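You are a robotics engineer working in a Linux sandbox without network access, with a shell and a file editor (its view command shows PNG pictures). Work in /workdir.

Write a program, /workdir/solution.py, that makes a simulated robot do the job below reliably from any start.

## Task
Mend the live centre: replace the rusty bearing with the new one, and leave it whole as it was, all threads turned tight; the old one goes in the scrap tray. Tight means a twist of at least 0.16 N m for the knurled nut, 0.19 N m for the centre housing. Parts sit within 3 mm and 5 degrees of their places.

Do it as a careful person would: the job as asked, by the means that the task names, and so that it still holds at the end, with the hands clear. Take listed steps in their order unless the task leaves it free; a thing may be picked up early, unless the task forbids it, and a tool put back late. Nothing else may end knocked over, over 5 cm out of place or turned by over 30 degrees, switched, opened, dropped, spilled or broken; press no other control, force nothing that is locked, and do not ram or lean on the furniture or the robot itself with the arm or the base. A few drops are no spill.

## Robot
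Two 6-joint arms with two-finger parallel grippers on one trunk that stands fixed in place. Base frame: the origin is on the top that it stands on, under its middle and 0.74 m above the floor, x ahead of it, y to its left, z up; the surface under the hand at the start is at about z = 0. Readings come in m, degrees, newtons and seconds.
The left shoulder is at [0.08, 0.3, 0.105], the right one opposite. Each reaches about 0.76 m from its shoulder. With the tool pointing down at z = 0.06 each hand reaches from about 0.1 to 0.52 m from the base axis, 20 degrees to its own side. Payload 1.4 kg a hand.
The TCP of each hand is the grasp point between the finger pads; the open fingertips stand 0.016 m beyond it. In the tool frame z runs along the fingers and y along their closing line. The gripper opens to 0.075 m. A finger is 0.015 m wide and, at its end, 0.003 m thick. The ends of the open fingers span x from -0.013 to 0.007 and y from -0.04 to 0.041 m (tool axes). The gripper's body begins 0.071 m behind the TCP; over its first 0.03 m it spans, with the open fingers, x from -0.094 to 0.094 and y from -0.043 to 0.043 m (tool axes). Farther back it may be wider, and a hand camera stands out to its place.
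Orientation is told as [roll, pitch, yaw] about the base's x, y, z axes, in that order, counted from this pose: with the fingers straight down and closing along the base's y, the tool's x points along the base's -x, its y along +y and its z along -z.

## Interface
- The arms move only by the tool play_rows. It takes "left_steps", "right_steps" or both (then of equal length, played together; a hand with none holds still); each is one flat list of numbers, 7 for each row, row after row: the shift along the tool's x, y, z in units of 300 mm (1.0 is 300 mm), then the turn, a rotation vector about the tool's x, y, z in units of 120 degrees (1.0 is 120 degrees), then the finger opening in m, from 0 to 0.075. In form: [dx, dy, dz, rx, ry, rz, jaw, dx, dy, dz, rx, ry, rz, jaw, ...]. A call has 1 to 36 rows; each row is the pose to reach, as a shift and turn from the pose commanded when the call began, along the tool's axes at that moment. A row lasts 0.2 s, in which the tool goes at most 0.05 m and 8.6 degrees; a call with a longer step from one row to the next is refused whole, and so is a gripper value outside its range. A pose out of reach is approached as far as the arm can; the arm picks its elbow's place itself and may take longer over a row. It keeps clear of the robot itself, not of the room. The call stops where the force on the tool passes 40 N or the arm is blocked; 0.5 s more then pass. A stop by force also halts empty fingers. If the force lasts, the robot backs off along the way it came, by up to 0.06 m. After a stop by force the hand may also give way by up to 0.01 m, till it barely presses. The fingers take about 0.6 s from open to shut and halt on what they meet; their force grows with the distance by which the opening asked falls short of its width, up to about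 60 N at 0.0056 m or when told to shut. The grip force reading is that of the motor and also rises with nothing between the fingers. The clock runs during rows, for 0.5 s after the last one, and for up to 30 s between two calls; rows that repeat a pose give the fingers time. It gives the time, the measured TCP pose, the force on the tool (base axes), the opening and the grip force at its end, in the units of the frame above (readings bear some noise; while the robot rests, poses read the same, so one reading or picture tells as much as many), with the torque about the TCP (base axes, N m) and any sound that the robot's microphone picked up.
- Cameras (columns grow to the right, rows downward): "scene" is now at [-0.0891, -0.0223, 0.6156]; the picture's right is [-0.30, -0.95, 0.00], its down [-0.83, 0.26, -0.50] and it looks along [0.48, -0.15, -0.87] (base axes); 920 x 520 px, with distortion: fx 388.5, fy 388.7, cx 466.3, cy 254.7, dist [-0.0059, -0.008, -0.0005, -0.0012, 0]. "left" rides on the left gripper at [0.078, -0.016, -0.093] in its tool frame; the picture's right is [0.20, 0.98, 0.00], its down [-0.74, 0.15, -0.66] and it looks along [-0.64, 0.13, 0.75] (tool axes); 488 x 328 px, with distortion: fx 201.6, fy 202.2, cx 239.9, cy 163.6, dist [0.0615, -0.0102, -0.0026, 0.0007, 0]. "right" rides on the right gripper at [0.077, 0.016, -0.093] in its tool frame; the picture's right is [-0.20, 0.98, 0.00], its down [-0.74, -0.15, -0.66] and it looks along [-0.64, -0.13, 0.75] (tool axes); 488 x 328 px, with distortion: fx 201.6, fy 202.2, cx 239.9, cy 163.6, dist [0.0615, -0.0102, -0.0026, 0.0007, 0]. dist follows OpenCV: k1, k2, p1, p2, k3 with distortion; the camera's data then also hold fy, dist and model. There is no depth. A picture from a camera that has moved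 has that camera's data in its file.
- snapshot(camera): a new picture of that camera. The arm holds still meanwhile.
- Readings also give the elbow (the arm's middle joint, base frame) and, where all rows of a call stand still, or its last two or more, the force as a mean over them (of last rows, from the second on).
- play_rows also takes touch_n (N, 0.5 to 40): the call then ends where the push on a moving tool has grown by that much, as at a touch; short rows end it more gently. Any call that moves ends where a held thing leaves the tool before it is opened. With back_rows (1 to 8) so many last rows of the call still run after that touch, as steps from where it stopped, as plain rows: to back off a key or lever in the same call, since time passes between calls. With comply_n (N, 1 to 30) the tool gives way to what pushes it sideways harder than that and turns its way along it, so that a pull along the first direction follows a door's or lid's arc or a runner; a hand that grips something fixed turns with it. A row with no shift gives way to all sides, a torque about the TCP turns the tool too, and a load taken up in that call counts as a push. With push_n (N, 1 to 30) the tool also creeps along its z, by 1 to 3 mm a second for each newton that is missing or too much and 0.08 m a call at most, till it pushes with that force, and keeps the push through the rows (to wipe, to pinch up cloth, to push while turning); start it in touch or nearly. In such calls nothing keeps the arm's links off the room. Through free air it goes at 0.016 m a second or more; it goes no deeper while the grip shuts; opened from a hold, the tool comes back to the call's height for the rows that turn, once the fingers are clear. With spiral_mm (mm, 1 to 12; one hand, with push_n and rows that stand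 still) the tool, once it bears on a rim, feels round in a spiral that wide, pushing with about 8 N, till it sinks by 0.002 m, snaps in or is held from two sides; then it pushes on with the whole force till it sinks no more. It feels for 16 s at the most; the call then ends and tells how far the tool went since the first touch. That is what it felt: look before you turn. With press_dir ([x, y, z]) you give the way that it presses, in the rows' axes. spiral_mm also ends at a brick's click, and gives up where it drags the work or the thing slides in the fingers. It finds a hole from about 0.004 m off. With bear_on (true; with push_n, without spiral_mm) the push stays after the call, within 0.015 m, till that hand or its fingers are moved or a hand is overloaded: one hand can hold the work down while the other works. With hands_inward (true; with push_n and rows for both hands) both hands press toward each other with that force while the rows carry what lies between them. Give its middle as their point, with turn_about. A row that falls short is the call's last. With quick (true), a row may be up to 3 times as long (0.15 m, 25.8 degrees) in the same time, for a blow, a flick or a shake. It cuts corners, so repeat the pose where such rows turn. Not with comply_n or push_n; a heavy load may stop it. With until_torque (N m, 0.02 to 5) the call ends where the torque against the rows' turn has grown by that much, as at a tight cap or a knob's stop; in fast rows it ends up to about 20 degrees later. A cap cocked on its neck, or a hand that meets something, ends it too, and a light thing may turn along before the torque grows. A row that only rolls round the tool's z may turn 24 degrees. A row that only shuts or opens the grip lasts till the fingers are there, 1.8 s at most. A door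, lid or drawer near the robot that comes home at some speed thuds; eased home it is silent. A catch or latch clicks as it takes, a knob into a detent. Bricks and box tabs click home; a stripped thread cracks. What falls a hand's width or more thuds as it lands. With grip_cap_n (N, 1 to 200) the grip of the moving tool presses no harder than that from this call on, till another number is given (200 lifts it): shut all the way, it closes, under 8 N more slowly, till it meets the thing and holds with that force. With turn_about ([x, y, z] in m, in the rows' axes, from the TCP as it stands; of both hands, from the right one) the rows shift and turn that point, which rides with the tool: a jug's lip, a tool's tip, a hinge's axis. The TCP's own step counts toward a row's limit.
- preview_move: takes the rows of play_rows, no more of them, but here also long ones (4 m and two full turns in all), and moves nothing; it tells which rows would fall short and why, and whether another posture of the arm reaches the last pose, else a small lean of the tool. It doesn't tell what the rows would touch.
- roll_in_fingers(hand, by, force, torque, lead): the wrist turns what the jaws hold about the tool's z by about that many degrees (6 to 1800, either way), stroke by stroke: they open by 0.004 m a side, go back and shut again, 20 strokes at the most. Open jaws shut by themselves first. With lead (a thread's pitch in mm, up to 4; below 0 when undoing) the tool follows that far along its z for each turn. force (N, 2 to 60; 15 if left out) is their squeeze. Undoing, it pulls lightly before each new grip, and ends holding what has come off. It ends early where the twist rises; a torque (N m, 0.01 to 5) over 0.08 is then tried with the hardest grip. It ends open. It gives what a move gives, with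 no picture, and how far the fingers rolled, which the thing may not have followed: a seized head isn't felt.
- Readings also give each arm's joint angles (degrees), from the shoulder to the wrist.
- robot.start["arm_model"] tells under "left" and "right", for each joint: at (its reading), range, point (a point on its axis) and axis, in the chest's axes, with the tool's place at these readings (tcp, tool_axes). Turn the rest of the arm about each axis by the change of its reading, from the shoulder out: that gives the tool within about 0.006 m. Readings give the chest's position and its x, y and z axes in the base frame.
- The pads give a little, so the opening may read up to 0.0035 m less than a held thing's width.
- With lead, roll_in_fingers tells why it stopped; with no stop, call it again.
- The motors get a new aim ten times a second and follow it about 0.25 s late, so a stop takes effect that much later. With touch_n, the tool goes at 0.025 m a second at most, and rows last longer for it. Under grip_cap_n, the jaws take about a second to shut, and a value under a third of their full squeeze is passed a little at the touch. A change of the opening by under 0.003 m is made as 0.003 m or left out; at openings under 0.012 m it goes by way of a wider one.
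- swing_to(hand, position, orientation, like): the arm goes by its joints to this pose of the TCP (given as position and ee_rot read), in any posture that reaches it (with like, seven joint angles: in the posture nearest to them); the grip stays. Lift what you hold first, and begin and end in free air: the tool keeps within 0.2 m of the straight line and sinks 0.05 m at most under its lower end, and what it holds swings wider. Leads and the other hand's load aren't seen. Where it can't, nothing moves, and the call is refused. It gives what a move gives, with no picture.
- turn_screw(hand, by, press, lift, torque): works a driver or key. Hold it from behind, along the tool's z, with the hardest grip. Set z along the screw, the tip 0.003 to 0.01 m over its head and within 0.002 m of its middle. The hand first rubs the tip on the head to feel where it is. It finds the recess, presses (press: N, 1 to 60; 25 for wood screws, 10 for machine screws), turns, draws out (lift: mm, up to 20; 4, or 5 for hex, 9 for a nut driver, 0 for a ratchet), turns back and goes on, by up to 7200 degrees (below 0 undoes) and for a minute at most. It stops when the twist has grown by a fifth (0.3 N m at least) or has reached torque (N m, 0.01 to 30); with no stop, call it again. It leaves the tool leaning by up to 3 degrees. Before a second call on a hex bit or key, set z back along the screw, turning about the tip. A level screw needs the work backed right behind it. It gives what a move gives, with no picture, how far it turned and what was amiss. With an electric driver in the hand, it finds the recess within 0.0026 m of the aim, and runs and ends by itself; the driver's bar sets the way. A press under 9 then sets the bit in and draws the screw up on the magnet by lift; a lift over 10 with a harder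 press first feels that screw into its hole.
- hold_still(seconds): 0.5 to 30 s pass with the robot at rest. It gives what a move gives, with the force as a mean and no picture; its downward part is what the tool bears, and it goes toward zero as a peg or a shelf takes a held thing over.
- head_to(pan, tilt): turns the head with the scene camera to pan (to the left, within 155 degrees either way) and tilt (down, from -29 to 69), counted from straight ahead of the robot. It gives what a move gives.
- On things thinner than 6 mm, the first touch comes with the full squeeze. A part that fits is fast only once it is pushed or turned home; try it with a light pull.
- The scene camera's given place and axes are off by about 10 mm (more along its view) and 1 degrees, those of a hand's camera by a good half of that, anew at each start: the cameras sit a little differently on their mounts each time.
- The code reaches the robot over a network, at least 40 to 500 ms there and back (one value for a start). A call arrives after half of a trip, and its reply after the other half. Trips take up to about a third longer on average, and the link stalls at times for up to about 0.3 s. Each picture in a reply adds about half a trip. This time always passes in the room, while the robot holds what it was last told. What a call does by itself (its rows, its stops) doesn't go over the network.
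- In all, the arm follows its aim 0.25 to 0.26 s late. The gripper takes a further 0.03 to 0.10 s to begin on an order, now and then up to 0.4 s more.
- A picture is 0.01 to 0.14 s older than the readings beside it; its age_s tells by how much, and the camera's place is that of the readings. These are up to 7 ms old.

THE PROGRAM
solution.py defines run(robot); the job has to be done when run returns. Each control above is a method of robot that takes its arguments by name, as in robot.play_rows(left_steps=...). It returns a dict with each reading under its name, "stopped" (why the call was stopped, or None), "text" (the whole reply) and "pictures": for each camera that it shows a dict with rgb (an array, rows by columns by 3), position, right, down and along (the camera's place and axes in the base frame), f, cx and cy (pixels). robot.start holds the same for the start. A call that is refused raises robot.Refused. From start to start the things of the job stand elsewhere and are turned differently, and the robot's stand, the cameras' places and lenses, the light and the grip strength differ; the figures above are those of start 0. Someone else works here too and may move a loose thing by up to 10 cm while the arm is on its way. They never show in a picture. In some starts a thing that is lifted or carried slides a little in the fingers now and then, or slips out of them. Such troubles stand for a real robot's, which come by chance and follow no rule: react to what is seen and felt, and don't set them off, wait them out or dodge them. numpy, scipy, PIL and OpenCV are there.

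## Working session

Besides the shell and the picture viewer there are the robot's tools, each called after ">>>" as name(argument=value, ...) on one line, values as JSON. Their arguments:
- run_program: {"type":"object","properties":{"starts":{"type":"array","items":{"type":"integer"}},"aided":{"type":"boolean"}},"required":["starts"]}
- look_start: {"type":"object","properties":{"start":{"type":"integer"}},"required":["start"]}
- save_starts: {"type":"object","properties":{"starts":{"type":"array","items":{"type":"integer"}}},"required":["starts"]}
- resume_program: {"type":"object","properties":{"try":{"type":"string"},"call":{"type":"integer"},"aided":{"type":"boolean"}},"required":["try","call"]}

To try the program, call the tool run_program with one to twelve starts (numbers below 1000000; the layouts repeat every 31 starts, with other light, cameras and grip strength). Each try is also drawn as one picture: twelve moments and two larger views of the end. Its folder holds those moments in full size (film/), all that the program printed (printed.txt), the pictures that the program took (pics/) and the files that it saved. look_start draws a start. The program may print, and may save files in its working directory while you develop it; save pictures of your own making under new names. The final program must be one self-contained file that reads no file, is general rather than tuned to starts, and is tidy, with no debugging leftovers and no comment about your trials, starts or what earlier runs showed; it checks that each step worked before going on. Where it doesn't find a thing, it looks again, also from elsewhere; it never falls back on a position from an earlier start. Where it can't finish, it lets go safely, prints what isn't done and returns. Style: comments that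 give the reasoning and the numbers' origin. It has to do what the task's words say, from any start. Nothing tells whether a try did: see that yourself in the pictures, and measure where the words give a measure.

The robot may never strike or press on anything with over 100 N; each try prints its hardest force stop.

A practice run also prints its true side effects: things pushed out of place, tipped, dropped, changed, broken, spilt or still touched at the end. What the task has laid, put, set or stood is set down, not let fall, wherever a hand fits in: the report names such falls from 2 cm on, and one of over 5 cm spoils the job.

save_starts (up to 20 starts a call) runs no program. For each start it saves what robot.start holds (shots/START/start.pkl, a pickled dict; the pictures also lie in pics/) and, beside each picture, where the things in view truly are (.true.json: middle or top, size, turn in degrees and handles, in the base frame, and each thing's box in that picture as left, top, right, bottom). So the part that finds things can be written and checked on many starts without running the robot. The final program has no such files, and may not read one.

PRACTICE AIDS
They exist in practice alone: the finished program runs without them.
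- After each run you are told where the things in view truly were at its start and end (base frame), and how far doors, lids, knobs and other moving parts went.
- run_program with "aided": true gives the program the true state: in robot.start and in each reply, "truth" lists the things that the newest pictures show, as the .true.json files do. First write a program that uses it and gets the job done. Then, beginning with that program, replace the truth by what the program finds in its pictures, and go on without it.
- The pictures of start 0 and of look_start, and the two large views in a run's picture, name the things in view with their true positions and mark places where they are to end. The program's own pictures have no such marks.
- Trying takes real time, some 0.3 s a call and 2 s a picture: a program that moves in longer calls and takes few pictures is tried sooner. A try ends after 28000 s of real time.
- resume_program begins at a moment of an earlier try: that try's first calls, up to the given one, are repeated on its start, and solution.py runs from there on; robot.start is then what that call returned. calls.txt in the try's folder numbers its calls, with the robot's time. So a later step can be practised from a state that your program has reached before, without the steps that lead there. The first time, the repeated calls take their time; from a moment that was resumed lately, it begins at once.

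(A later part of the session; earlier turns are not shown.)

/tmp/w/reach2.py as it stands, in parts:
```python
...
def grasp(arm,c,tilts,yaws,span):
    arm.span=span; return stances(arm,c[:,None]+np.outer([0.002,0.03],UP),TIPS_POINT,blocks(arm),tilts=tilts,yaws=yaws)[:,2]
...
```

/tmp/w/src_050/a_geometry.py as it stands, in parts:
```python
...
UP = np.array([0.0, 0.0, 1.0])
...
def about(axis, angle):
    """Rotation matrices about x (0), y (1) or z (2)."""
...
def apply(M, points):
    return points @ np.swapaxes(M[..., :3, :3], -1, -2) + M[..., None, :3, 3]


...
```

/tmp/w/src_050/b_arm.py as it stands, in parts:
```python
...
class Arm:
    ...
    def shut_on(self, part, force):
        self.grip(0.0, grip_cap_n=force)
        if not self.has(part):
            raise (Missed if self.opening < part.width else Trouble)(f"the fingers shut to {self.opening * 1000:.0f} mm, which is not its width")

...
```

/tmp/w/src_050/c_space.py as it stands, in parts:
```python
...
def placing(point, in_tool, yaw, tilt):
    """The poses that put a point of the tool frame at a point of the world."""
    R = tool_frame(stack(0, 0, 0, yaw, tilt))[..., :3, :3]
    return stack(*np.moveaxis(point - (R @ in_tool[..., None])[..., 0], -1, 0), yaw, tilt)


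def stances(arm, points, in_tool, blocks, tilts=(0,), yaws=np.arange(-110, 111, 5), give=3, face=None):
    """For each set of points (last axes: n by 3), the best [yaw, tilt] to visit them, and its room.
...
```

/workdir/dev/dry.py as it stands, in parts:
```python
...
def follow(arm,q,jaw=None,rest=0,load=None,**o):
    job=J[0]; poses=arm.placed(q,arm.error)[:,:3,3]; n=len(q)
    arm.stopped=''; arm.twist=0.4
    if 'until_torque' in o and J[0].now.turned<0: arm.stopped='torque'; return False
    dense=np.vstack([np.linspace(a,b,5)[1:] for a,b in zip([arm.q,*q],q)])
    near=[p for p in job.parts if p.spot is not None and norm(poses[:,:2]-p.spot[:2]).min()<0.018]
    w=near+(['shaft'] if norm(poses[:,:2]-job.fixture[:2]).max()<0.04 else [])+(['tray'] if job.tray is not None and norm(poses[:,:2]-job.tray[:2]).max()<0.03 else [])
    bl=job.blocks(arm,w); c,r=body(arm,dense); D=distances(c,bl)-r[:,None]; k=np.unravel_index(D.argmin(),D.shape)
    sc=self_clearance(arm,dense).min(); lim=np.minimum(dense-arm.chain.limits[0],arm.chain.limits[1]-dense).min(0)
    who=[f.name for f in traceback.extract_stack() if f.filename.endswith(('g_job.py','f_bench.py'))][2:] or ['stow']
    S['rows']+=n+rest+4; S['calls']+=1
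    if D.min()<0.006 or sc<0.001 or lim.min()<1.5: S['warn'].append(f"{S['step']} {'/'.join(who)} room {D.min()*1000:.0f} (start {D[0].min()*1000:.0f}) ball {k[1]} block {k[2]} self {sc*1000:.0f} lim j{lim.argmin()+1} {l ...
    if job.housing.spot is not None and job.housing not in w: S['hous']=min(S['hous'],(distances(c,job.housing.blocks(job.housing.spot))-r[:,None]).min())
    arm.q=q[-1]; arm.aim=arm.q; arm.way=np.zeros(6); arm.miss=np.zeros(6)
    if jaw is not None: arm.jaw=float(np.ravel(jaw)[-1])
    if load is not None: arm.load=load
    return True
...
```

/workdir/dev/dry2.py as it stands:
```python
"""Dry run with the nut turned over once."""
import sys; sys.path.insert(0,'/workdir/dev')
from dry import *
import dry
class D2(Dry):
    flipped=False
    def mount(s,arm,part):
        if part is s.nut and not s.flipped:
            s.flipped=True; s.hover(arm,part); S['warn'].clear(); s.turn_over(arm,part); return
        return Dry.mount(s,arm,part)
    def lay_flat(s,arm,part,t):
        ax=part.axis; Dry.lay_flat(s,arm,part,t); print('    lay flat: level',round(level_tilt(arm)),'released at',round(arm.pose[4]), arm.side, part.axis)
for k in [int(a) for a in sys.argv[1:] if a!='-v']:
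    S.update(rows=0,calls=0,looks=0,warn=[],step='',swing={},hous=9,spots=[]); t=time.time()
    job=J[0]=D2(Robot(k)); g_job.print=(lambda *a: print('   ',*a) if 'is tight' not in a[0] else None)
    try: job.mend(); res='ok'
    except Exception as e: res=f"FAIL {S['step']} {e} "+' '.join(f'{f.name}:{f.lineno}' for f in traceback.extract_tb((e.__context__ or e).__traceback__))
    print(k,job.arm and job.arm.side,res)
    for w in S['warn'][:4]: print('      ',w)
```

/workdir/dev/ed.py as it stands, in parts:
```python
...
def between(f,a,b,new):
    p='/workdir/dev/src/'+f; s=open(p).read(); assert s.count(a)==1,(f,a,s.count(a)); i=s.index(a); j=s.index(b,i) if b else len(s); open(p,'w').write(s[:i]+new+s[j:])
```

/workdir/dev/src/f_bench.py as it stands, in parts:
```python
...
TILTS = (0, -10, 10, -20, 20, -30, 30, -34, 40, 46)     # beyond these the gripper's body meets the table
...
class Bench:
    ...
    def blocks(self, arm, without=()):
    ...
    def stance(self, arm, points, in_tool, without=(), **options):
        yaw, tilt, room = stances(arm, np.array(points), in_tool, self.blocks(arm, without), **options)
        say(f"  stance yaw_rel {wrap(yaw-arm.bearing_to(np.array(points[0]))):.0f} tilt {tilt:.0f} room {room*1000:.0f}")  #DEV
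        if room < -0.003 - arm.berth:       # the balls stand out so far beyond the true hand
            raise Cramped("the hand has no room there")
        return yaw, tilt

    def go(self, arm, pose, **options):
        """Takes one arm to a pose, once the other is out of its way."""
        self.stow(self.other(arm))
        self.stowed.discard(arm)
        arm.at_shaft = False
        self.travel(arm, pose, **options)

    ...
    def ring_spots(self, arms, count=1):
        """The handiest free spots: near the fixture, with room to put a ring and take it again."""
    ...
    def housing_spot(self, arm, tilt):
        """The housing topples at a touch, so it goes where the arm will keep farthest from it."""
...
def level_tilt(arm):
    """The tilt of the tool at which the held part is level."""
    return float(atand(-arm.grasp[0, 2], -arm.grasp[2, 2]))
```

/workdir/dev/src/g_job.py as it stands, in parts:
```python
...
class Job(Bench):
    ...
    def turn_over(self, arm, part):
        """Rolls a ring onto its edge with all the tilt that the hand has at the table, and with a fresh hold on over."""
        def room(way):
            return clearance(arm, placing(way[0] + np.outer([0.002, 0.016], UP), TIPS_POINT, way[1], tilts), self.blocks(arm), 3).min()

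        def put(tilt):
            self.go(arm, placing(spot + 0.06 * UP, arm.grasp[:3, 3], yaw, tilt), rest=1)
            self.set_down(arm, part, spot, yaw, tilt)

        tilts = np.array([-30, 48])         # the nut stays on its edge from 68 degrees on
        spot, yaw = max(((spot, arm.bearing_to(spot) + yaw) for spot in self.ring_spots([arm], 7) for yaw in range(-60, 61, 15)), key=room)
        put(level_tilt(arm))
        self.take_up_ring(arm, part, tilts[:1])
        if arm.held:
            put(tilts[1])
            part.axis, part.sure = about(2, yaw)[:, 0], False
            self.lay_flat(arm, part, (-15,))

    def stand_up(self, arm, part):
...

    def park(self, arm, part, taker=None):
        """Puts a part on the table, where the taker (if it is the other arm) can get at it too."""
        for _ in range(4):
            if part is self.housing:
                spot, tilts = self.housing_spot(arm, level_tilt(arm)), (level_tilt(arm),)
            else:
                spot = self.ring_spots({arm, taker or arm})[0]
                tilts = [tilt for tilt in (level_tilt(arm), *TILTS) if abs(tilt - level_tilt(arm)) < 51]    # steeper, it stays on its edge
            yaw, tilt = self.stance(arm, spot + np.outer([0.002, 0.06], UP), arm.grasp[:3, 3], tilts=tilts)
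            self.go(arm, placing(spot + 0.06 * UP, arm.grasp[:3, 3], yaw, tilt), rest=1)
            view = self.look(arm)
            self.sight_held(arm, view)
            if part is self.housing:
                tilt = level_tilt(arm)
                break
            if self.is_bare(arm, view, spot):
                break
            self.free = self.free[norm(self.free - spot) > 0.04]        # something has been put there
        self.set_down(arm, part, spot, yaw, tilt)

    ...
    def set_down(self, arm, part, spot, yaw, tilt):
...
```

```bash
cd /workdir; python3 - <<'E'
import sys; sys.path.insert(0,'/workdir/dev'); from ed import *
G='g_job.py'; F='f_bench.py'
sub(G,'''            self.go(arm, placing(spot + 0.06 * UP, arm.grasp[:3, 3], yaw, tilt), rest=1)
            self.set_down(arm, part, spot, yaw, tilt)

        tilts''','''            self.go(arm, placing(spot + 0.06 * UP, arm.grasp[:3, 3], yaw, tilt), rest=1)
            arm.shut_on(part, part.grip)    # or it would turn between the pads as it meets the table
            self.set_down(arm, part, spot, yaw, tilt)

        tilts''')
sub(G,'''            part.axis, part.sure = about(2, yaw)[:, 0], False
            self.lay_flat''','''            part.axis, part.sure = about(2, yaw)[:, 0], False
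            part.spot = part.spot - 0.009 * part.axis       # half its thickness, and 3 mm as it tips upright
            self.lay_flat''')
between(G,'''    def park(''','''            self.go(arm, placing(spot + 0.06 * UP, arm.grasp[:3, 3], yaw, tilt), rest=1)
            view''','''    def park(self, arm, part, taker=None):
        """Puts a part on the table, where the taker (if it is the other arm) can get at it too."""
        for _ in range(4):
            level, waist = level_tilt(arm), apply(arm.grasp, part.waist * UP[None])[0]
            if part is self.housing:
                spots, tilts = [self.housing_spot(arm, level)], [level]
            else:                           # let go much steeper than 50 degrees, a ring stays on its edge
                spots = self.ring_spots({arm, taker or arm}, 5)
                tilts = [tilt for tilt in (level, *TILTS) if abs(tilt - level) < 51] + [np.clip(level, -30, 46)]
            ways = np.array(spots)[:, None] + np.outer([0.002, 0.06], UP) + part.waist * UP
            k = stances(arm, ways, waist, self.blocks(arm), tilts)[:, 2].clip(max=0.002).argmax()       # the first with room
            spot, (yaw, tilt) = spots[k], self.stance(arm, ways[k], waist, tilts=tilts)
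''')
E
sed -n '/def park/,/def scrap(/p' dev/src/g_job.py; sed -i 's/c>=2/c>=2/' dev/dry2.py; (python3 dev/dry2.py $(seq 0 3 30) > /tmp/w/d2a.txt 2>&1 &) ; python3 dev/dry.py 4 7 19 24 6 13 28 30 14 > /tmp/w/d2b.txt 2>&1; sleep 45; cat /tmp/w/d2a.txt /tmp/w/d2b.txt | cut -c1-200
```

```text
    def park(self, arm, part, taker=None):
        """Puts a part on the table, where the taker (if it is the other arm) can get at it too."""
        for _ in range(4):
            level, waist = level_tilt(arm), apply(arm.grasp, part.waist * UP[None])[0]
            if part is self.housing:
                spots, tilts = [self.housing_spot(arm, level)], [level]
            else:                           # let go much steeper than 50 degrees, a ring stays on its edge
                spots = self.ring_spots({arm, taker or arm}, 5)
                tilts = [tilt for tilt in (level, *TILTS) if abs(tilt - level) < 51] + [np.clip(level, -30, 46)]
            ways = np.array(spots)[:, None] + np.outer([0.002, 0.06], UP) + part.waist * UP
            k = stances(arm, ways, waist, self.blocks(arm), tilts)[:, 2].clip(max=0.002).argmax()       # the first with room
            spot, (yaw, tilt) = spots[k], self.stance(arm, ways[k], waist, tilts=tilts)
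            self.go(arm, placing(spot + 0.06 * UP, arm.grasp[:3, 3], yaw, tilt), rest=1)
            view = self.look(arm)
            self.sight_held(arm, view)
            if part is self.housing:
                tilt = level_tilt(arm)
                break
            if self.is_bare(arm, view, spot):
                break
            self.free = self.free[norm(self.free - spot) > 0.04]        # something has been put there
        self.set_down(arm, part, spot, yaw, tilt)

    def scrap(self, arm, part):
    draw_out new bearing right [ 0.03 -0.18  0.  ] [ 0.03 -0.14  0.  ]
4 right ok t~600 calls 311 looks 40 cpu 19 swing {'cen': (-90, 90, 0), 'knu': (-125, 125, 0)} hous 27 [('cen', 'r', 240, -480), ('rus', 'r', 451, -381)]
    draw_out new bearing right [ 0.144 -0.199  0.   ] [ 0.144 -0.239  0.   ]
7 right ok t~600 calls 311 looks 40 cpu 20 swing {'cen': (-90, 90, 0), 'knu': (-125, 125, 0)} hous 26 [('cen', 'r', 240, -480), ('rus', 'r', 452, -383)]
       new bearing:mount take_up/take_up_ring/look_from/go/travel room 25 (start 25) ball 0 block 3 self -1 lim j4 16.7
19 right ok t~599 calls 306 looks 39 cpu 19 swing {'cen': (-90, 90, 0), 'knu': (-125, 125, 0)} hous 20 [('cen', 'r', 330, -570), ('rus', 'r', 453, -383)]
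        survey/stow/travel room -5 (start -5) ball 16 block 7 self 59 lim j4 2.5
24 right ok t~617 calls 310 looks 42 cpu 19 swing {'cen': (-115, 115, 0), 'knu': (-125, 125, 0)} hous 28 [('cen', 'r', 165, -615), ('rus', 'r', 200, -442), ('new', 'l', 120, 105)]
6 right ok t~594 calls 306 looks 39 cpu 18 swing {'cen': (-90, 90, 0), 'knu': (-125, 125, 0)} hous 25 [('cen', 'r', 60, 105), ('rus', 'r', 452, -383)]
13 right ok t~637 calls 336 looks 39 cpu 18 swing {'cen': (-60, 60, 8), 'knu': (-110, 110, 0)} hous 19 [('cen', 'r', 390, -525), ('rus', 'r', 199, -539)]
28 left ok t~616 calls 311 looks 42 cpu 19 swing {'cen': (-120, 125, 0), 'knu': (-120, 125, 0)} hous 22 [('cen', 'l', 180, 480), ('rus', 'l', 180, -90), ('rus', 'r', 201, -241)]
30 right ok t~596 calls 297 looks 39 cpu 19 swing {'cen': (-115, 115, 0), 'knu': (-125, 125, 0)} hous 19 [('cen', 'r', 420, -495), ('rus', 'r', 381, -312)]
14 left ok t~610 calls 311 looks 42 cpu 17 swing {'cen': (-120, 125, 0), 'knu': (-120, 125, 0)} hous 29 [('cen', 'l', 225, 435), ('rus', 'l', 60, -90), ('rus', 'r', 201, -240)]
```

```bash
cd /workdir; cat /tmp/w/d2a.txt | tail -40; ls dev/src; wc -l dev/src/*; ls runs | tail -10; ps aux | grep python | head
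```

```text
    lay flat: level 75 released at 30 right None
0 right ok
    lay flat: level 75 released at 30 left None
3 left ok
    lay flat: level 75 released at 30 right None
6 right ok
    lay flat: level 75 released at 30 right None
9 right ok
    lay flat: level 75 released at 30 right None
12 right ok
    lay flat: level 75 released at 30 right None
15 right ok
    lay flat: level 75 released at 30 right None
18 right ok
    lay flat: level 75 released at 30 left None
21 left ok
    lay flat: level 75 released at 30 right None
24 right ok
    lay flat: level 75 released at 30 right None
27 right ok
    lay flat: level 75 released at 30 right None
30 right ok
a_geometry.py
b_arm.py
c_space.py
d_vision.py
e_things.py
f_bench.py
g_job.py
   160 dev/src/a_geometry.py
   239 dev/src/b_arm.py
   158 dev/src/c_space.py
   247 dev/src/d_vision.py
   245 dev/src/e_things.py
   433 dev/src/f_bench.py
   668 dev/src/g_job.py
  2150 total
050_start136
050_start137
050_start138
050_start139
051_start19
051_start22
051_start3
051_start30
051_start6
051_start9
agent    20768  0.0  0.0   4320  2640 ?        S    04:17   0:00 grep python
```

```bash
cd /workdir; cat dev/src/g_job.py
```

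```text
from f_bench import *


# ---------------------------------------------------------------- the job

HOUSING_TILT = 35                           # only tilted so far can the hand lift it over the nut
SHANK_HOLD = 0.119                          # the TCP over the housing's rim, when carrying it
SHANK_END = 0.138                           # and when standing it up
TIGHT = 0.26                                # N m: a third more than the 0.19 that is asked
# Over a thread's last 25 degrees the twist climbs to about 0.38 N m, and there the part seats.  The grip
# is set to slip a little above that, so that no thread can strip.  The pads' friction is about 0.38,
# so a grip of F slips at a twist of 0.38 F times the part's width.
SLIP_TWIST = 0.48


class Job(Bench):

    def __init__(self, robot):
        super().__init__(robot)
        self.steps = [*((part, self.park) for part in (self.housing, self.nut, *self.rings)), (self.rusty, self.scrap),
                      *((part, self.mount) for part in (self.new, *self.rings[::-1], self.nut, self.housing))]

    def mend(self):
        self.map_table()
        self.calibrate(self.arm)
        while self.steps:
            self.carry(*self.steps[0])
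            del self.steps[0]
        self.stow(*self.arms)

    def calibrate(self, arm):
        """The first look at the fixture is from beside it, as the hand may still be 2 cm off."""
        foot, ahead = self.on_axis(PLATE_TOP), np.array([-0.065, 0, 0.175])
        for yaws in (np.arange(-90, 91, 10), np.arange(30, 111, 10), np.arange(-110, -29, 10)):
            try:
                self.go(arm, placing(foot, ahead, *self.stance(arm, [foot], ahead, tilts=(10, 0, 20, 30), yaws=yaws, give=15)), rest=1)
                if arm.camera_share < 0.85:     # the fingers stood before something dark at the start
                    self.find_camera(arm, self.snap(arm.side))
                return self.sight_fixture(arm)
            except Trouble as trouble:
                print(f"Looking again: {trouble}.")
        raise Trouble("the hand camera does not find the fixture")

    def carry(self, part, put):
        """Takes a part from wherever it is and puts it; after any mishap it starts from what it finds."""
        mishap = False
        self.watch()
        for _ in range(30):
            say(f"=== {part.name}: {put.__name__}")  #DEV
            for arm in self.arms:
                arm.span = arm.SPAN if part.spot is None else part.gape
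            try:
                if mishap:
                    mishap = False
                    self.recover()
                    self.watch()
                arm = self.scrapper() if put == self.scrap else self.arm
                if put == self.mount and part.mounted and part.sure:
                    return self.tighten(part) if part.turns else None
                if arm.held is part:
                    put(arm, part)
                    if put != self.mount:
                        return
                elif self.other(arm).held is part:
                    self.park(self.other(arm), part, arm)
                elif part.mounted:
                    self.take_off(part)
                elif part.spot is None:
                    self.find(part)
                elif part is self.housing and part.axis is None:
                    self.take_up_housing(arm, part)
                else:
                    self.take_up(arm, part)
            except (Trouble, self.robot.Refused) as trouble:
                print(f"{part.name.capitalize()}: {trouble}; trying again.")
                mishap = True
                if isinstance(trouble, Missed) or part.spot is not None:    # missed twice, it is not on the shaft
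                    part.mounted, part.sure = part.mounted and part.sure, False
                if isinstance(trouble, Cramped) and part.spot is not None:  # it may only have seemed to be there
                    part.lose()
        raise Trouble(f"the {part.name} would not go where it belongs")

    def reaches(self, arm, point, without, tilts=TILTS[:5]):
        """The room that the hand has at this point of the table; as a rule, a nearly upright hand."""
        points = point[..., None, :] + np.outer([0.002, 0.04], UP)
        return stances(arm, points, TIPS_POINT, self.blocks(arm, without), tilts=tilts)[..., 2]

    def scrapper(self):
        if self.tray is None:
            return self.arm
        return max((self.arm, self.helper), key=lambda arm: min(self.reaches(arm, self.tray[:3] + 0.07 * UP, ["tray"]), 0.02))

    def recover(self):
        """Takes stock after a mishap, and draws the hands up and out of the work."""
        for arm in (a for a in self.arms if a not in self.stowed):
            arm.whim = RANDOM.uniform(-35, 35)      # the next try is not to be the same as this one
            part = arm.held
            over_shaft = arm.at_shaft if part else norm(arm.pose[:2] - self.fixture[:2]) < 0.025
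            if part and not arm.has(part, slid=True):
                arm.held, part.sure = None, False
                if over_shaft:
                    part.fall_on_shaft()
                elif part is self.housing:  # it may still stand there, in the hand's way
                    part.spot = arm.pose[:3] * [1, 1, 0]
            elif part:
                self.sight_held(arm, self.look(arm))
                if over_shaft and arm.held_at[2] < SHAFT_TOP + 0.008:   # not clear of it: back down it goes
                    self.slide_down(arm, part, arm.pose)
                    arm.held = None
                    part.fall_on_shaft()
            if arm.held:
                rise = 0 if over_shaft else 0.04 - arm.held_at[2]
            else:
                housing = self.place_of(self.housing)
                round_housing = housing is not None and norm(arm.pose[:2] - housing[:2]) < 0.04
                arm.grip(max(arm.jaw, 0.055 if over_shaft or round_housing else 0 if arm.jaw else min(arm.opening + 0.012, 0.075)), load=0)
                rise = (0.19 if housing is None else housing[2] + 0.19 if round_housing else 0.16 if over_shaft else 0.06) - arm.pose[2]
            if rise > 0.003:
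                arm.line(moved(arm.pose, rise * UP), rest=1)

    # -- on the table

    def take_up(self, wanted, part):
        """Goes for a loose part with the wanted arm, or with the other if that gets at it much better."""
        def access(arm):
            upright, anyhow = (self.reaches(arm, part.spot, [part, "plate"], tilts) - 0.006 * (arm is not wanted) for tilts in (TILTS[:5], TILTS))
            return max(min(upright, 0.008), min(anyhow, 0.004))

        arm = max((wanted, self.other(wanted)), key=access)
        if not arm.calibrated:
            with suppress(Trouble):         # the look at the part makes up for most of the arm's error
                self.calibrate(arm)
        if part is self.housing:
            self.stand_up(arm, part)
        elif part.axis is not None:
            self.lay_flat(arm, part, (-15, *TILTS))
        else:
            self.take_up_ring(arm, part, np.add(TILTS, self.least_tilt() if arm is self.arm else 0))

    def take_up_ring(self, arm, part, tilts):
        yaw, tilt, room = stances(arm, part.spot + np.outer([0.002, 0.03], UP), TIPS_POINT, self.blocks(arm, [part]), tilts, face=UP)
        say(f"  stance yaw_rel {wrap(yaw-arm.bearing_to(part.spot)):.0f} tilt {tilt:.0f} room {room*1000:.0f}")  #DEV
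        if room < 0.005:                    # about what the hand may be off
            return self.draw_out(arm, part)
        if not self.look_from(arm, part, placing(part.spot + 0.03 * UP, TIPS_POINT, yaw, tilt)):
            return
        # The fingertips go down onto the table, so that they take the ring by its whole height.
        corner = TIP_HALF * abs(sind(tilt))
        low = placing(part.spot + corner * UP, TIPS_POINT, yaw, tilt)
        arm.settle(moved(low, 0.008 * UP), within=0.0025)
        if arm.touch_down(low) > 0.007:
            raise Trouble("a finger came down on something")
        touched = arm.aim is not None       # else the robot stopped it short
        table = apply(arm.tool, TIPS_POINT[None])[0, 2] - 0.002 - corner
        self.take(arm, part, np.r_[part.spot[:2], table] if touched else part.spot)
        self.sight_taken(arm, 0.0004 if touched else 0.002)
        arm.line(moved(arm.pose, 0.03 * UP), grip_cap_n=CARRY_GRIP)
        self.check_hold(arm)

    def look_from(self, arm, part, pose):
        """Goes over a loose part with the fingers ready for it; tells whether it lies as was thought."""
        self.go(arm, pose, jaw=arm.span, rest=1)
        return self.sight_loose(arm, part)

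    def sight_loose(self, arm, part):
        """Finds a part under the hand; tells whether it is near enough to take from here."""
        view, spot, axis, pivot = self.look(arm), part.spot, part.axis, frame(0.7 * part.height * UP)

        def place(values):                  # the hand's slant is known to a degree, so the part seems to lean about where it is taken
            return inverse(view.frame) @ pivot @ nudge(values @ np.eye(5, 6)) @ inverse(pivot)

        seen = match(view, part.shape(), place, [*spot[:2], 0, 0, 0], [0.007, 0.007, 0.0015, 0.015, 0.015], tries=1200)
        say("  loose", part.name, seen, "off", (seen.values[:3] - spot) * 1000, tint_of(view, part.shape(), place(seen.values)))  #DEV
        near = spot * [1, 1, 0] + lattice(*[np.linspace(-0.015, 0.015, 11)] * 2, [0])
        found = self.judge(part, view, seen, near, SURE_TUMBLED if axis is None else SURE) or self.spy(part, view)
        if not (found and self.may_be(part, part.spot)):
            part.spot = spot
            part.lose()
            return False
        return norm(part.spot[:2] - spot[:2]) < 0.012 and (part.axis is None) == (axis is None)

    def find(self, part):
        """Searches the table for a part; if it is not there, it may have fallen onto the shaft."""
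        try:
            self.search(lambda view: self.spy(part, view), part.name, self.arm.pose, 0.25 if part is self.housing else 0.16)
        except Trouble:
            part.fall_on_shaft()
            raise

    def draw_out(self, arm, part):
        """Hooks a corner of the shut fingertips into a ring that lies too close to something, and draws it clear."""
        shifts, arm.span = circle(0.04, 0, 12), 0.0
        ways = part.spot + shifts[:, None] * np.array([[0.2], [0.5], [1]]) + 0.001 * UP
        room = distances(ways, self.blocks(arm, [part])).min(-1)
        shift = shifts[np.argmax(room[:, -1] + 2 * room.min(1) + self.reaches(arm, part.spot + shifts, [part]).clip(max=0.015))]
        face = UP if part.axis is None else part.axis
        bore = (part.waist_height(face) + part.waist - 0.003) * UP
        # The lower corner is the hook.  The camera sees past it when the fingers are drawn back along their length.
        hooks = [TIPS_POINT + [side * TIP_HALF, 0, 0] + np.outer([0, 0, 1], [0.004, 0, 0.032]) for side in (-1, 1)]
        (yaw, tilt, room), hook = max(((stances(arm, part.spot + bore + np.outer([0, 1, 0], shift), hook, self.blocks(arm, [part]),
                                                side * np.array([30, 22, 38]), face=face), hook) for side, hook in zip((-1, 1), hooks)), key=lambda way: way[0][2])
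        say(f"  hook yaw_rel {wrap(yaw-arm.bearing_to(part.spot)):.0f} tilt {tilt:.0f} room {room*1000:.0f}")  #DEV
        if room < -arm.berth:
            raise Cramped("the hand has no room to get at it")
        if self.look_from(arm, part, placing(part.spot + bore, hook[2], yaw, tilt)):
            low = placing(part.spot + bore, hook[0], yaw, tilt)
            arm.settle(moved(low, 0.008 * UP))
            arm.touch_down(low, 0.01)
            arm.line(moved(arm.pose, shift - 0.002 * UP), step=0.01)
            arm.line(moved(arm.pose, 0.03 * UP))
            part.spot, part.axis = (part.spot + shift) * [1, 1, 0], None

    def yaws_across(self, arm, part, point):
        """The yaws, counted from the arm's line to that point, at which the fingers close square to a part's axis."""
        yaws = np.arange(-115, 116, 5)
        return yaws[part.askew(arm.bearing_to(point) + yaws) < 0.13]

    def lay_flat(self, arm, part, tilts):
        """Takes a ring that leans or stands on its edge across its level diameter, and puts it where it falls flat."""
        def tips(over):
            return part.spot + (max(part.waist_height(part.axis) - 0.006, 0.003) + over) * UP

        # Taken with a tilt, it can be turned farther toward level.
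        yaw, tilt, room = stances(arm, np.array([tips(0), tips(0.04)]), TIPS_POINT, self.blocks(arm, [part, "plate"]), tilts,
                                  self.yaws_across(arm, part, part.spot), face=part.axis)
        say(f"  lay flat yaw_rel {wrap(yaw-arm.bearing_to(part.spot)):.0f} tilt {tilt:.0f} room {room*1000:.0f}")  #DEV
        if room < 0.002:
            return self.draw_out(arm, part)
        if self.look_from(arm, part, placing(tips(0.04), TIPS_POINT, yaw, tilt)) and part.askew(yaw) < 0.35:
            arm.settle(placing(tips(0.02), TIPS_POINT, yaw, tilt), 0.003)
            arm.settle(placing(tips(0), TIPS_POINT, yaw, tilt))
            lean = atand(-about(2, yaw)[:, 0] @ part.axis, part.axis[2])
            R = about(2, yaw) @ about(1, (tilt - lean + 84) % 180 - 84 - tilt)     # either face may count as its top
            self.take(arm, part, part.spot + part.waist_height(part.axis) * UP - part.waist * R[:, 2], R)
            arm.line(moved(arm.pose, 0.04 * UP), grip_cap_n=CARRY_GRIP)
            self.check_hold(arm)
            self.park(arm, part)
            part.sure = False

    def turn_over(self, arm, part):
        """Rolls a ring onto its edge with all the tilt that the hand has at the table, and with a fresh hold on over."""
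        def room(way):
            return clearance(arm, placing(way[0] + np.outer([0.002, 0.016], UP), TIPS_POINT, way[1], tilts), self.blocks(arm), 3).min()

        def put(tilt):
            self.go(arm, placing(spot + 0.06 * UP, arm.grasp[:3, 3], yaw, tilt), rest=1)
            arm.shut_on(part, part.grip)    # or it would turn between the pads as it meets the table
            self.set_down(arm, part, spot, yaw, tilt)

        tilts = np.array([-30, 48])         # the nut stays on its edge from 68 degrees on
        spot, yaw = max(((spot, arm.bearing_to(spot) + yaw) for spot in self.ring_spots([arm], 7) for yaw in range(-60, 61, 15)), key=room)
        put(level_tilt(arm))
        self.take_up_ring(arm, part, tilts[:1])
        if arm.held:
            put(tilts[1])
            part.axis, part.sure = about(2, yaw)[:, 0], False
            part.spot = part.spot - 0.009 * part.axis       # half its thickness, and 3 mm as it tips upright
            self.lay_flat(arm, part, (-15,))

    def stand_up(self, arm, part):
        """Lifts the lying housing by the end of its shank, so lightly held that it swings upright between the pads."""
        def shank(z):
            return (part.spot + (SHANK_END - part.waist) * part.axis) * [1, 1, 0] + z * UP
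< truncated lines 264-399 >
...rom the shaft's shoulder down.
        hangs = [] if part.sure or part.turns else list(np.arange(SHOULDER, part.seat + part.height - 0.001, -0.015))
        for _ in range(7 + len(hangs)):
            if part.turned < part.turns:
                self.reach_round(part)
                self.unscrew(part, part.turns + 0.25)
                part.turned = part.turns
            at = self.on_axis(hangs[0]) if hangs else self.place_of(part) + raise_by * UP
            if part is self.housing:
                hold = placing(at + SHANK_HOLD * UP, TCP, above[3], HOUSING_TILT)
                arm.grip(0.05)
                arm.line(np.r_[arm.pose[:3], above[3], arm.pose[4]])
            else:                           # the tips stay just clear of the ring below, which may be wider
                hold = placing(at + 0.0025 * UP, TIPS_POINT, *above[3:])
            arm.line(hold, jaw=max(arm.jaw, 0.05), rest=1)
            if part is self.housing:        # tilted so far, the camera looks over the fixture
                shift = self.sight_mounted(part, self.look(arm))
                part.shift = np.zeros(3) if shift is None else shift
                at, hold = at + part.shift, moved(hold, part.shift)
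            else:
                self.sight_fixture(arm)
            arm.settle(hold)
            try:
                self.take(arm, part, at)
            except Trouble as trouble:      # too wide is the ring below, too narrow the bare shaft
                if not hangs:
                    raise_by += -0.002 if isinstance(trouble, Missed) else 0.002
                    misses += isinstance(trouble, Missed)
                if misses == 2:
                    raise
                hangs = hangs[1:]
                arm.grip(0.05)
                continue
            # A thread catches again at the least turn forward, so it is turned back as it is lifted.
            lifted = moved(hold, 0.009 * UP, yaw=15 if part.turns else 0)
            arm.line(lifted, step=0.003, load=part.weight, rest=1)
            self.check_hold(arm)
            if lifted[2] - arm.pose[2] < 0.005:
                return
            arm.held, part.mounted, part.turned = None, True, max(part.turns - 0.5, 0)
            arm.grip(0.05, load=0)
        raise Trouble("it does not come off")

    def wind_off(self, part):
        """A nut that is let go at the end of its thread may spring off, so its last strokes pull it."""
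        arm = self.arm
        self.reach_round(part)
        low, high, tilt = self.unscrew(part, part.turns - 0.45)
        while part.turned < 2 * part.turns:
            self.wind(part, low, tilt)
            at = self.place_of(part)
            self.take(arm, part, at)
            arm.line(moved(arm.pose, 0.008 * UP), step=0.004)
            turned = self.turn(part, high, tilt, 0.008, pace=15, rest=1)
            self.check_hold(arm)
            say("  pulled", (arm.held_at - at) * 1000)  #DEV
            if arm.held_at[2] - at[2] > 0.005 + turned * PITCH / 2:
                return
            arm.held, part.mounted = None, True
            arm.grip(0.05)
        raise Trouble("it does not come off")

    def mount(self, arm, part):
        arm.whim, glanced, slid_over = 0, np.zeros(3), 0
        # Where it strikes the shaft's end, the next tries go round about what the camera says, and
        # against the way in which a ring glanced off.  The housing yields with the wrist, whichever side strikes.
        for aside in np.r_[np.zeros((2, 3)), circle(0.1 * part.radius, 0, 3), circle(0.18 * part.radius, 0, 5)]:
            level = self.hover(arm, part)
            if level is None:
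                break
            target = self.seeming_axis(part, SHAFT_TOP) + aside - 0.4 * glanced
            arm.plumb(arm.grasp[:3, 3], target, 0.006 if part is self.nut else 0.01)
            self.check_hold(arm)
            glanced = np.clip(arm.held_at - target, -0.004, 0.004) * [1, 1, 0] * (part is not self.housing)
            say("  dipped to", (arm.held_at - self.seeming_axis(part, SHAFT_TOP)) * 1000)  #DEV
            entered = arm.held_at[2] < target[2] - 0.004
            if self.start_thread(arm) if part is self.nut else entered and self.slide_down(arm, part, level):
                if not part.turns:
                    self.gauge(arm)
                part.mounted, part.turned = True, part.turns
                return self.let_go(arm, 0 if part.turns else SHAFT_TOP + 0.016 + TIP - arm.pose[2])
            print(f"The {part.name} did not go on; trying again.")
            arm.line(moved(level, 0.002 * UP, yaw=10 if part.turns else 0), step=0.012)
            self.check_hold(arm)
            slid_over += entered and part is self.nut
            if slid_over == 2:              # upside down after a fall, it looks the same but does not bite
                return self.turn_over(arm, part)
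        self.park(arm, part)                # it sits badly in the fingers, and is taken afresh

    def hover(self, arm, part):
        """Holds a part 9 mm over the shaft; gives the pose that has it level there, if there is one."""
        for _ in range(3):
            tilt = level_tilt(arm)
            ends = [self.seeming_axis(part, z) for z in (part.seat + part.turns * PITCH, SHAFT_TOP + 0.009)]
            try:
                level = placing(ends[1], arm.grasp[:3, 3], *self.stance(arm, ends, arm.grasp[:3, 3], ["shaft"], tilts=(tilt,), give=4))
            except Trouble as trouble:
                print(f"Held like this, {trouble}.")
                return None
            dip = atand(0.01, norm(self.fixture[:2] - arm.base))    # the shoulder tips it so far on the way down
            above = placing(ends[1], arm.grasp[:3, 3], level[3], tilt + dip)
            if not arm.at_shaft:
                self.go(arm, moved(above, 0.006 * UP))
            arm.at_shaft = True
            arm.line(above, rest=2, grip_cap_n=part.grip)
            self.check_hold(arm)
            self.sight_held(arm, self.look(arm) if part is self.housing else self.sight_fixture(arm))
            off = arm.held_at - ends[1]
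            if norm(off[:2]) < 0.005 and abs(off[2]) < 0.0035 and abs(level_tilt(arm) - tilt) < 3:
                break
        return placing(ends[1], arm.grasp[:3, 3], *level[3:])

    def slide_down(self, arm, part, level):
        """Lowers a part that is round the shaft; tells whether it has got to its seat."""
        def at(z):
            return placing(self.seeming_axis(part, z), arm.grasp[:3, 3], *level[3:])

        def gets_to(z, within):
            """It may catch on an edge, and is then wriggled round."""
            for wriggle in (0.002, 0.0035, 0):
                self.check_hold(arm)
                say(f"  stage {z:.3f} residual {(arm.pose-at(z))[:3]*1000}")  #DEV
                if arm.pose[2] - at(z)[2] < within:
                    return True
                if wriggle:
                    pushing = at(max(arm.held_at[2] - 0.008, z - 0.004))
                    arm.follow([moved(pushing, by) for by in circle(wriggle, 0, 11, 0, 450)] + [pushing, at(z - 0.002)], rest=1)
            return False

        seat = part.seat + part.turns * PITCH
        # Short stages keep the push small if it jams: the arm gives about 1 mm for each newton.
        for z in np.arange(arm.held_at[2] - 0.018, seat + 0.004, -0.02):
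            arm.line(at(z), step=0.008, rest=1)
            if not gets_to(z, 0.007):
                return False
        arm.touch_down(at(seat), 0.012)
        return gets_to(seat, 0.005)

    def start_thread(self, arm):
        """Turns the nut forward under the push that it has; if it has caught, a light pull does not lift it."""
        arm.line(moved(arm.pose, -0.003 * UP, yaw=-45))
        low = arm.pose
        arm.line(moved(low, 0.007 * UP), rest=1)
        self.check_hold(arm)
        say(f"  pull: rose {(arm.pose[2]-low[2])*1000:.1f}")  #DEV
        return arm.pose[2] - low[2] < 0.002

    # -- threads

    def hold_height(self, part):
        """The TCP's height for turning: low on the housing's shank, on nearly all of the nut."""
        return part.seat + np.clip(part.turned, 0, part.turns) * PITCH + (0.114 if part is self.housing else 0.001 + TIP)

    def swing(self, part):
        """The widest clear range of yaw for turning a part, and the tilt for it."""
        arm, yaws, best = self.arm, np.arange(-125, 126, 5), (0, 0, 0, 0)
        heights = self.hold_height(part) + PITCH * (np.array([[0], [part.turns + 1]]) - part.turned)
        # Close to its base the arm cannot hold the hand quite upright; a lean costs less than short strokes.
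        for tilt, lean in lattice((0, 8, 16, 24) if part is self.housing else (0, 5, 10), (0.5, 2, 3.5)):
            poses = stack(*self.fixture[:2], heights, arm.bearing_to(self.fixture) + yaws, tilt)
            clear = (clearance(arm, poses, self.blocks(arm, ["shaft"]), lean) > 0.008).all(0)
            for run in np.split(np.arange(len(yaws)), np.flatnonzero(np.diff(clear)) + 1):
                if clear[run[0]]:
                    low, high = yaws[run[[0, -1]]]
                    best = max(best, (min(high - low, 150) - 2 * tilt - 30 * (lean - 0.5), low, high, tilt))
        say("  swing", np.array(best))  #DEV
        if best[0] < 20:
            raise Trouble("the hand has no room to turn it")
        return best[1:]

    def sweep_to(self, part, yaw, tilt, rise=0.0, pace=23):
        """Rows that turn the hand about the shaft, to a yaw that is counted from the arm's line."""
        here, bearing = self.arm.pose, self.arm.bearing_to(self.fixture)
        there = np.r_[self.on_axis(self.hold_height(part) + rise), bearing + yaw, tilt]
        here[3] = bearing + wrap(here[3] - bearing)
        n = int(norm((there - here)[3:]) / pace + norm((there - here)[:3]) / 0.02) + 1
        return here + np.r_[np.arange(1, n), n - 0.25, n][:, None] / n * (there - here)

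    def wind(self, part, yaw, tilt):
        """Opens the fingers and turns them back round the part."""
        arm, rows = self.arm, self.sweep_to(part, yaw, tilt)
        arm.follow(rows, jaw=part.width + 0.018, rest=1)
        say("  wound off", (arm.pose - rows[-1])[:3] * 1000)  #DEV
        arm.settle(rows[-1], 0.004)

    def turn(self, part, yaw, tilt, rise=0.0, pace=23, **options):
        """Turns the gripped part; gives the turns that the hand made."""
        arm, bearing = self.arm, self.arm.bearing_to(self.fixture)
        first, before = wrap(arm.pose[3] - bearing), part.turned
        part.turned += (yaw - first) / 360
        rows = self.sweep_to(part, yaw, tilt, rise, pace)
        rows[:, :3] = rows[-1, :3]          # on the axis from the first row on
        done = arm.follow(rows, **options)
        turned = wrap(arm.pose[3] - bearing) - first
        part.turned = before + (turned - np.clip(turned, -3, 3)) / 360      # 3 degrees go in wind-up
        say(f"  stroke turned {part.turned:.2f} by {turned:.0f}", arm.stopped)  #DEV
        if not arm.has(part) or not done and "torque" not in arm.stopped:
            raise Trouble("the fingers lost it in turning")
        return part.turned - before

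    def stroke(self, part, first, last, tilt, grip, **options):
        """Winds to the first yaw, grips and turns to the last; tells whether the twist stopped it."""
        self.wind(part, first, tilt)
        self.arm.shut_on(part, grip)
        self.turn(part, last, tilt, **options)
        return "torque" in self.arm.stopped

    def reach_round(self, part):
        """Lowers the open fingers round a threaded part, and looks at the fixture."""
        arm = self.arm
        if norm(arm.pose[:2] - self.fixture[:2]) > 0.02:
            self.go(arm, self.over_shaft(part), jaw=0.055)
        low, high, tilt = self.swing(part)
        yaw = arm.bearing_to(self.fixture) + np.clip(0, low, high)
        arm.line(np.r_[self.on_axis(self.hold_height(part)), yaw, tilt], jaw=max(arm.jaw, 0.05), rest=1)
        self.sight_fixture(arm)

    def unscrew(self, part, until):
        """Undoes a thread up to so many turns; gives the swing."""
        low, high, tilt = self.swing(part)
        while part.turned < until - 0.05:
            self.stroke(part, max(low, high - 360 * (until - part.turned) - 3), high, tilt, HARD_GRIP)
        return low, high, tilt

    def drive_home(self, part, first, tilt, grip):
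        """A slow stroke finds where the twist rises; 14 degrees more then seat the part.  Tells whether it rose."""
        rose = self.stroke(part, first, first - 40, tilt, grip, pace=3, until_torque=TIGHT)
        if rose:
            self.turn(part, wrap(self.arm.pose[3] - self.arm.bearing_to(self.fixture)) - 14, tilt, pace=3, rest=1)
        return rose

    def tighten(self, part):
        """Runs a part down until the twist stops the hand.  A fast stroke overshoots and springs back, so it is not the last."""
        self.reach_round(part)
        arm, (low, high, tilt) = self.arm, self.swing(part)
        grip, stops = SLIP_TWIST / (0.38 * part.width) + 3, 0           # the grip comes out 3 N under its cap
        for _ in range(int((max(part.turned, 0) + 2.5) * 360 / (high - low)) + 3):      # a thread may catch late
            stopped = (self.stroke(part, high, low, tilt, grip * (1.3 if part.turned < -1 else 1), until_torque=TIGHT)
                       and self.drive_home(part, min((low + high) / 2 + 27, high), tilt, grip))
            stops = stops + 1 if stopped else 0
            # A side load may hide 0.15 N m of the twist from the reading, so three stops running count as well.
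            twist, tight = arm.twist, stopped and (arm.twist > TIGHT or stops == 3)
            if tight:
                break
        arm.grip(0.05)
        self.reach_round(part)
        if not tight or part.turned > 1.7:  # 2.5 mm short of its seat
            part.turned = part.turned if tight else part.turns
            part.sure = False
            raise Trouble("it sticks on its thread" if tight else "it turns without getting tight")
        part.turned = 0
        arm.line(np.r_[self.on_axis(0.237 if part is self.housing else 0.158), arm.pose[3:]])
        print(f"The {part.name} is tight: it stood a twist of {twist:.2f} N m.")

    def give_up(self, trouble):
        print(f"Stopped: {trouble}. Not done:", ", ".join(f"{put.__name__} the {part.name}" for part, put in self.steps) or "folding the arms")
        for step in (self.recover, lambda: [self.park(arm, arm.held) for arm in self.arms if arm.held], lambda: self.stow(*self.arms)):
            try:
                step()
            except (Trouble, self.robot.Refused) as further:
                print(f"In letting go: {further}.")


def run(robot):
    job = Job(robot)
    try:
        job.mend()
        print("The live centre is mended.")
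    except Exception as trouble:            # whatever went wrong, the hands are to be left empty and clear
        job.give_up(trouble)
```

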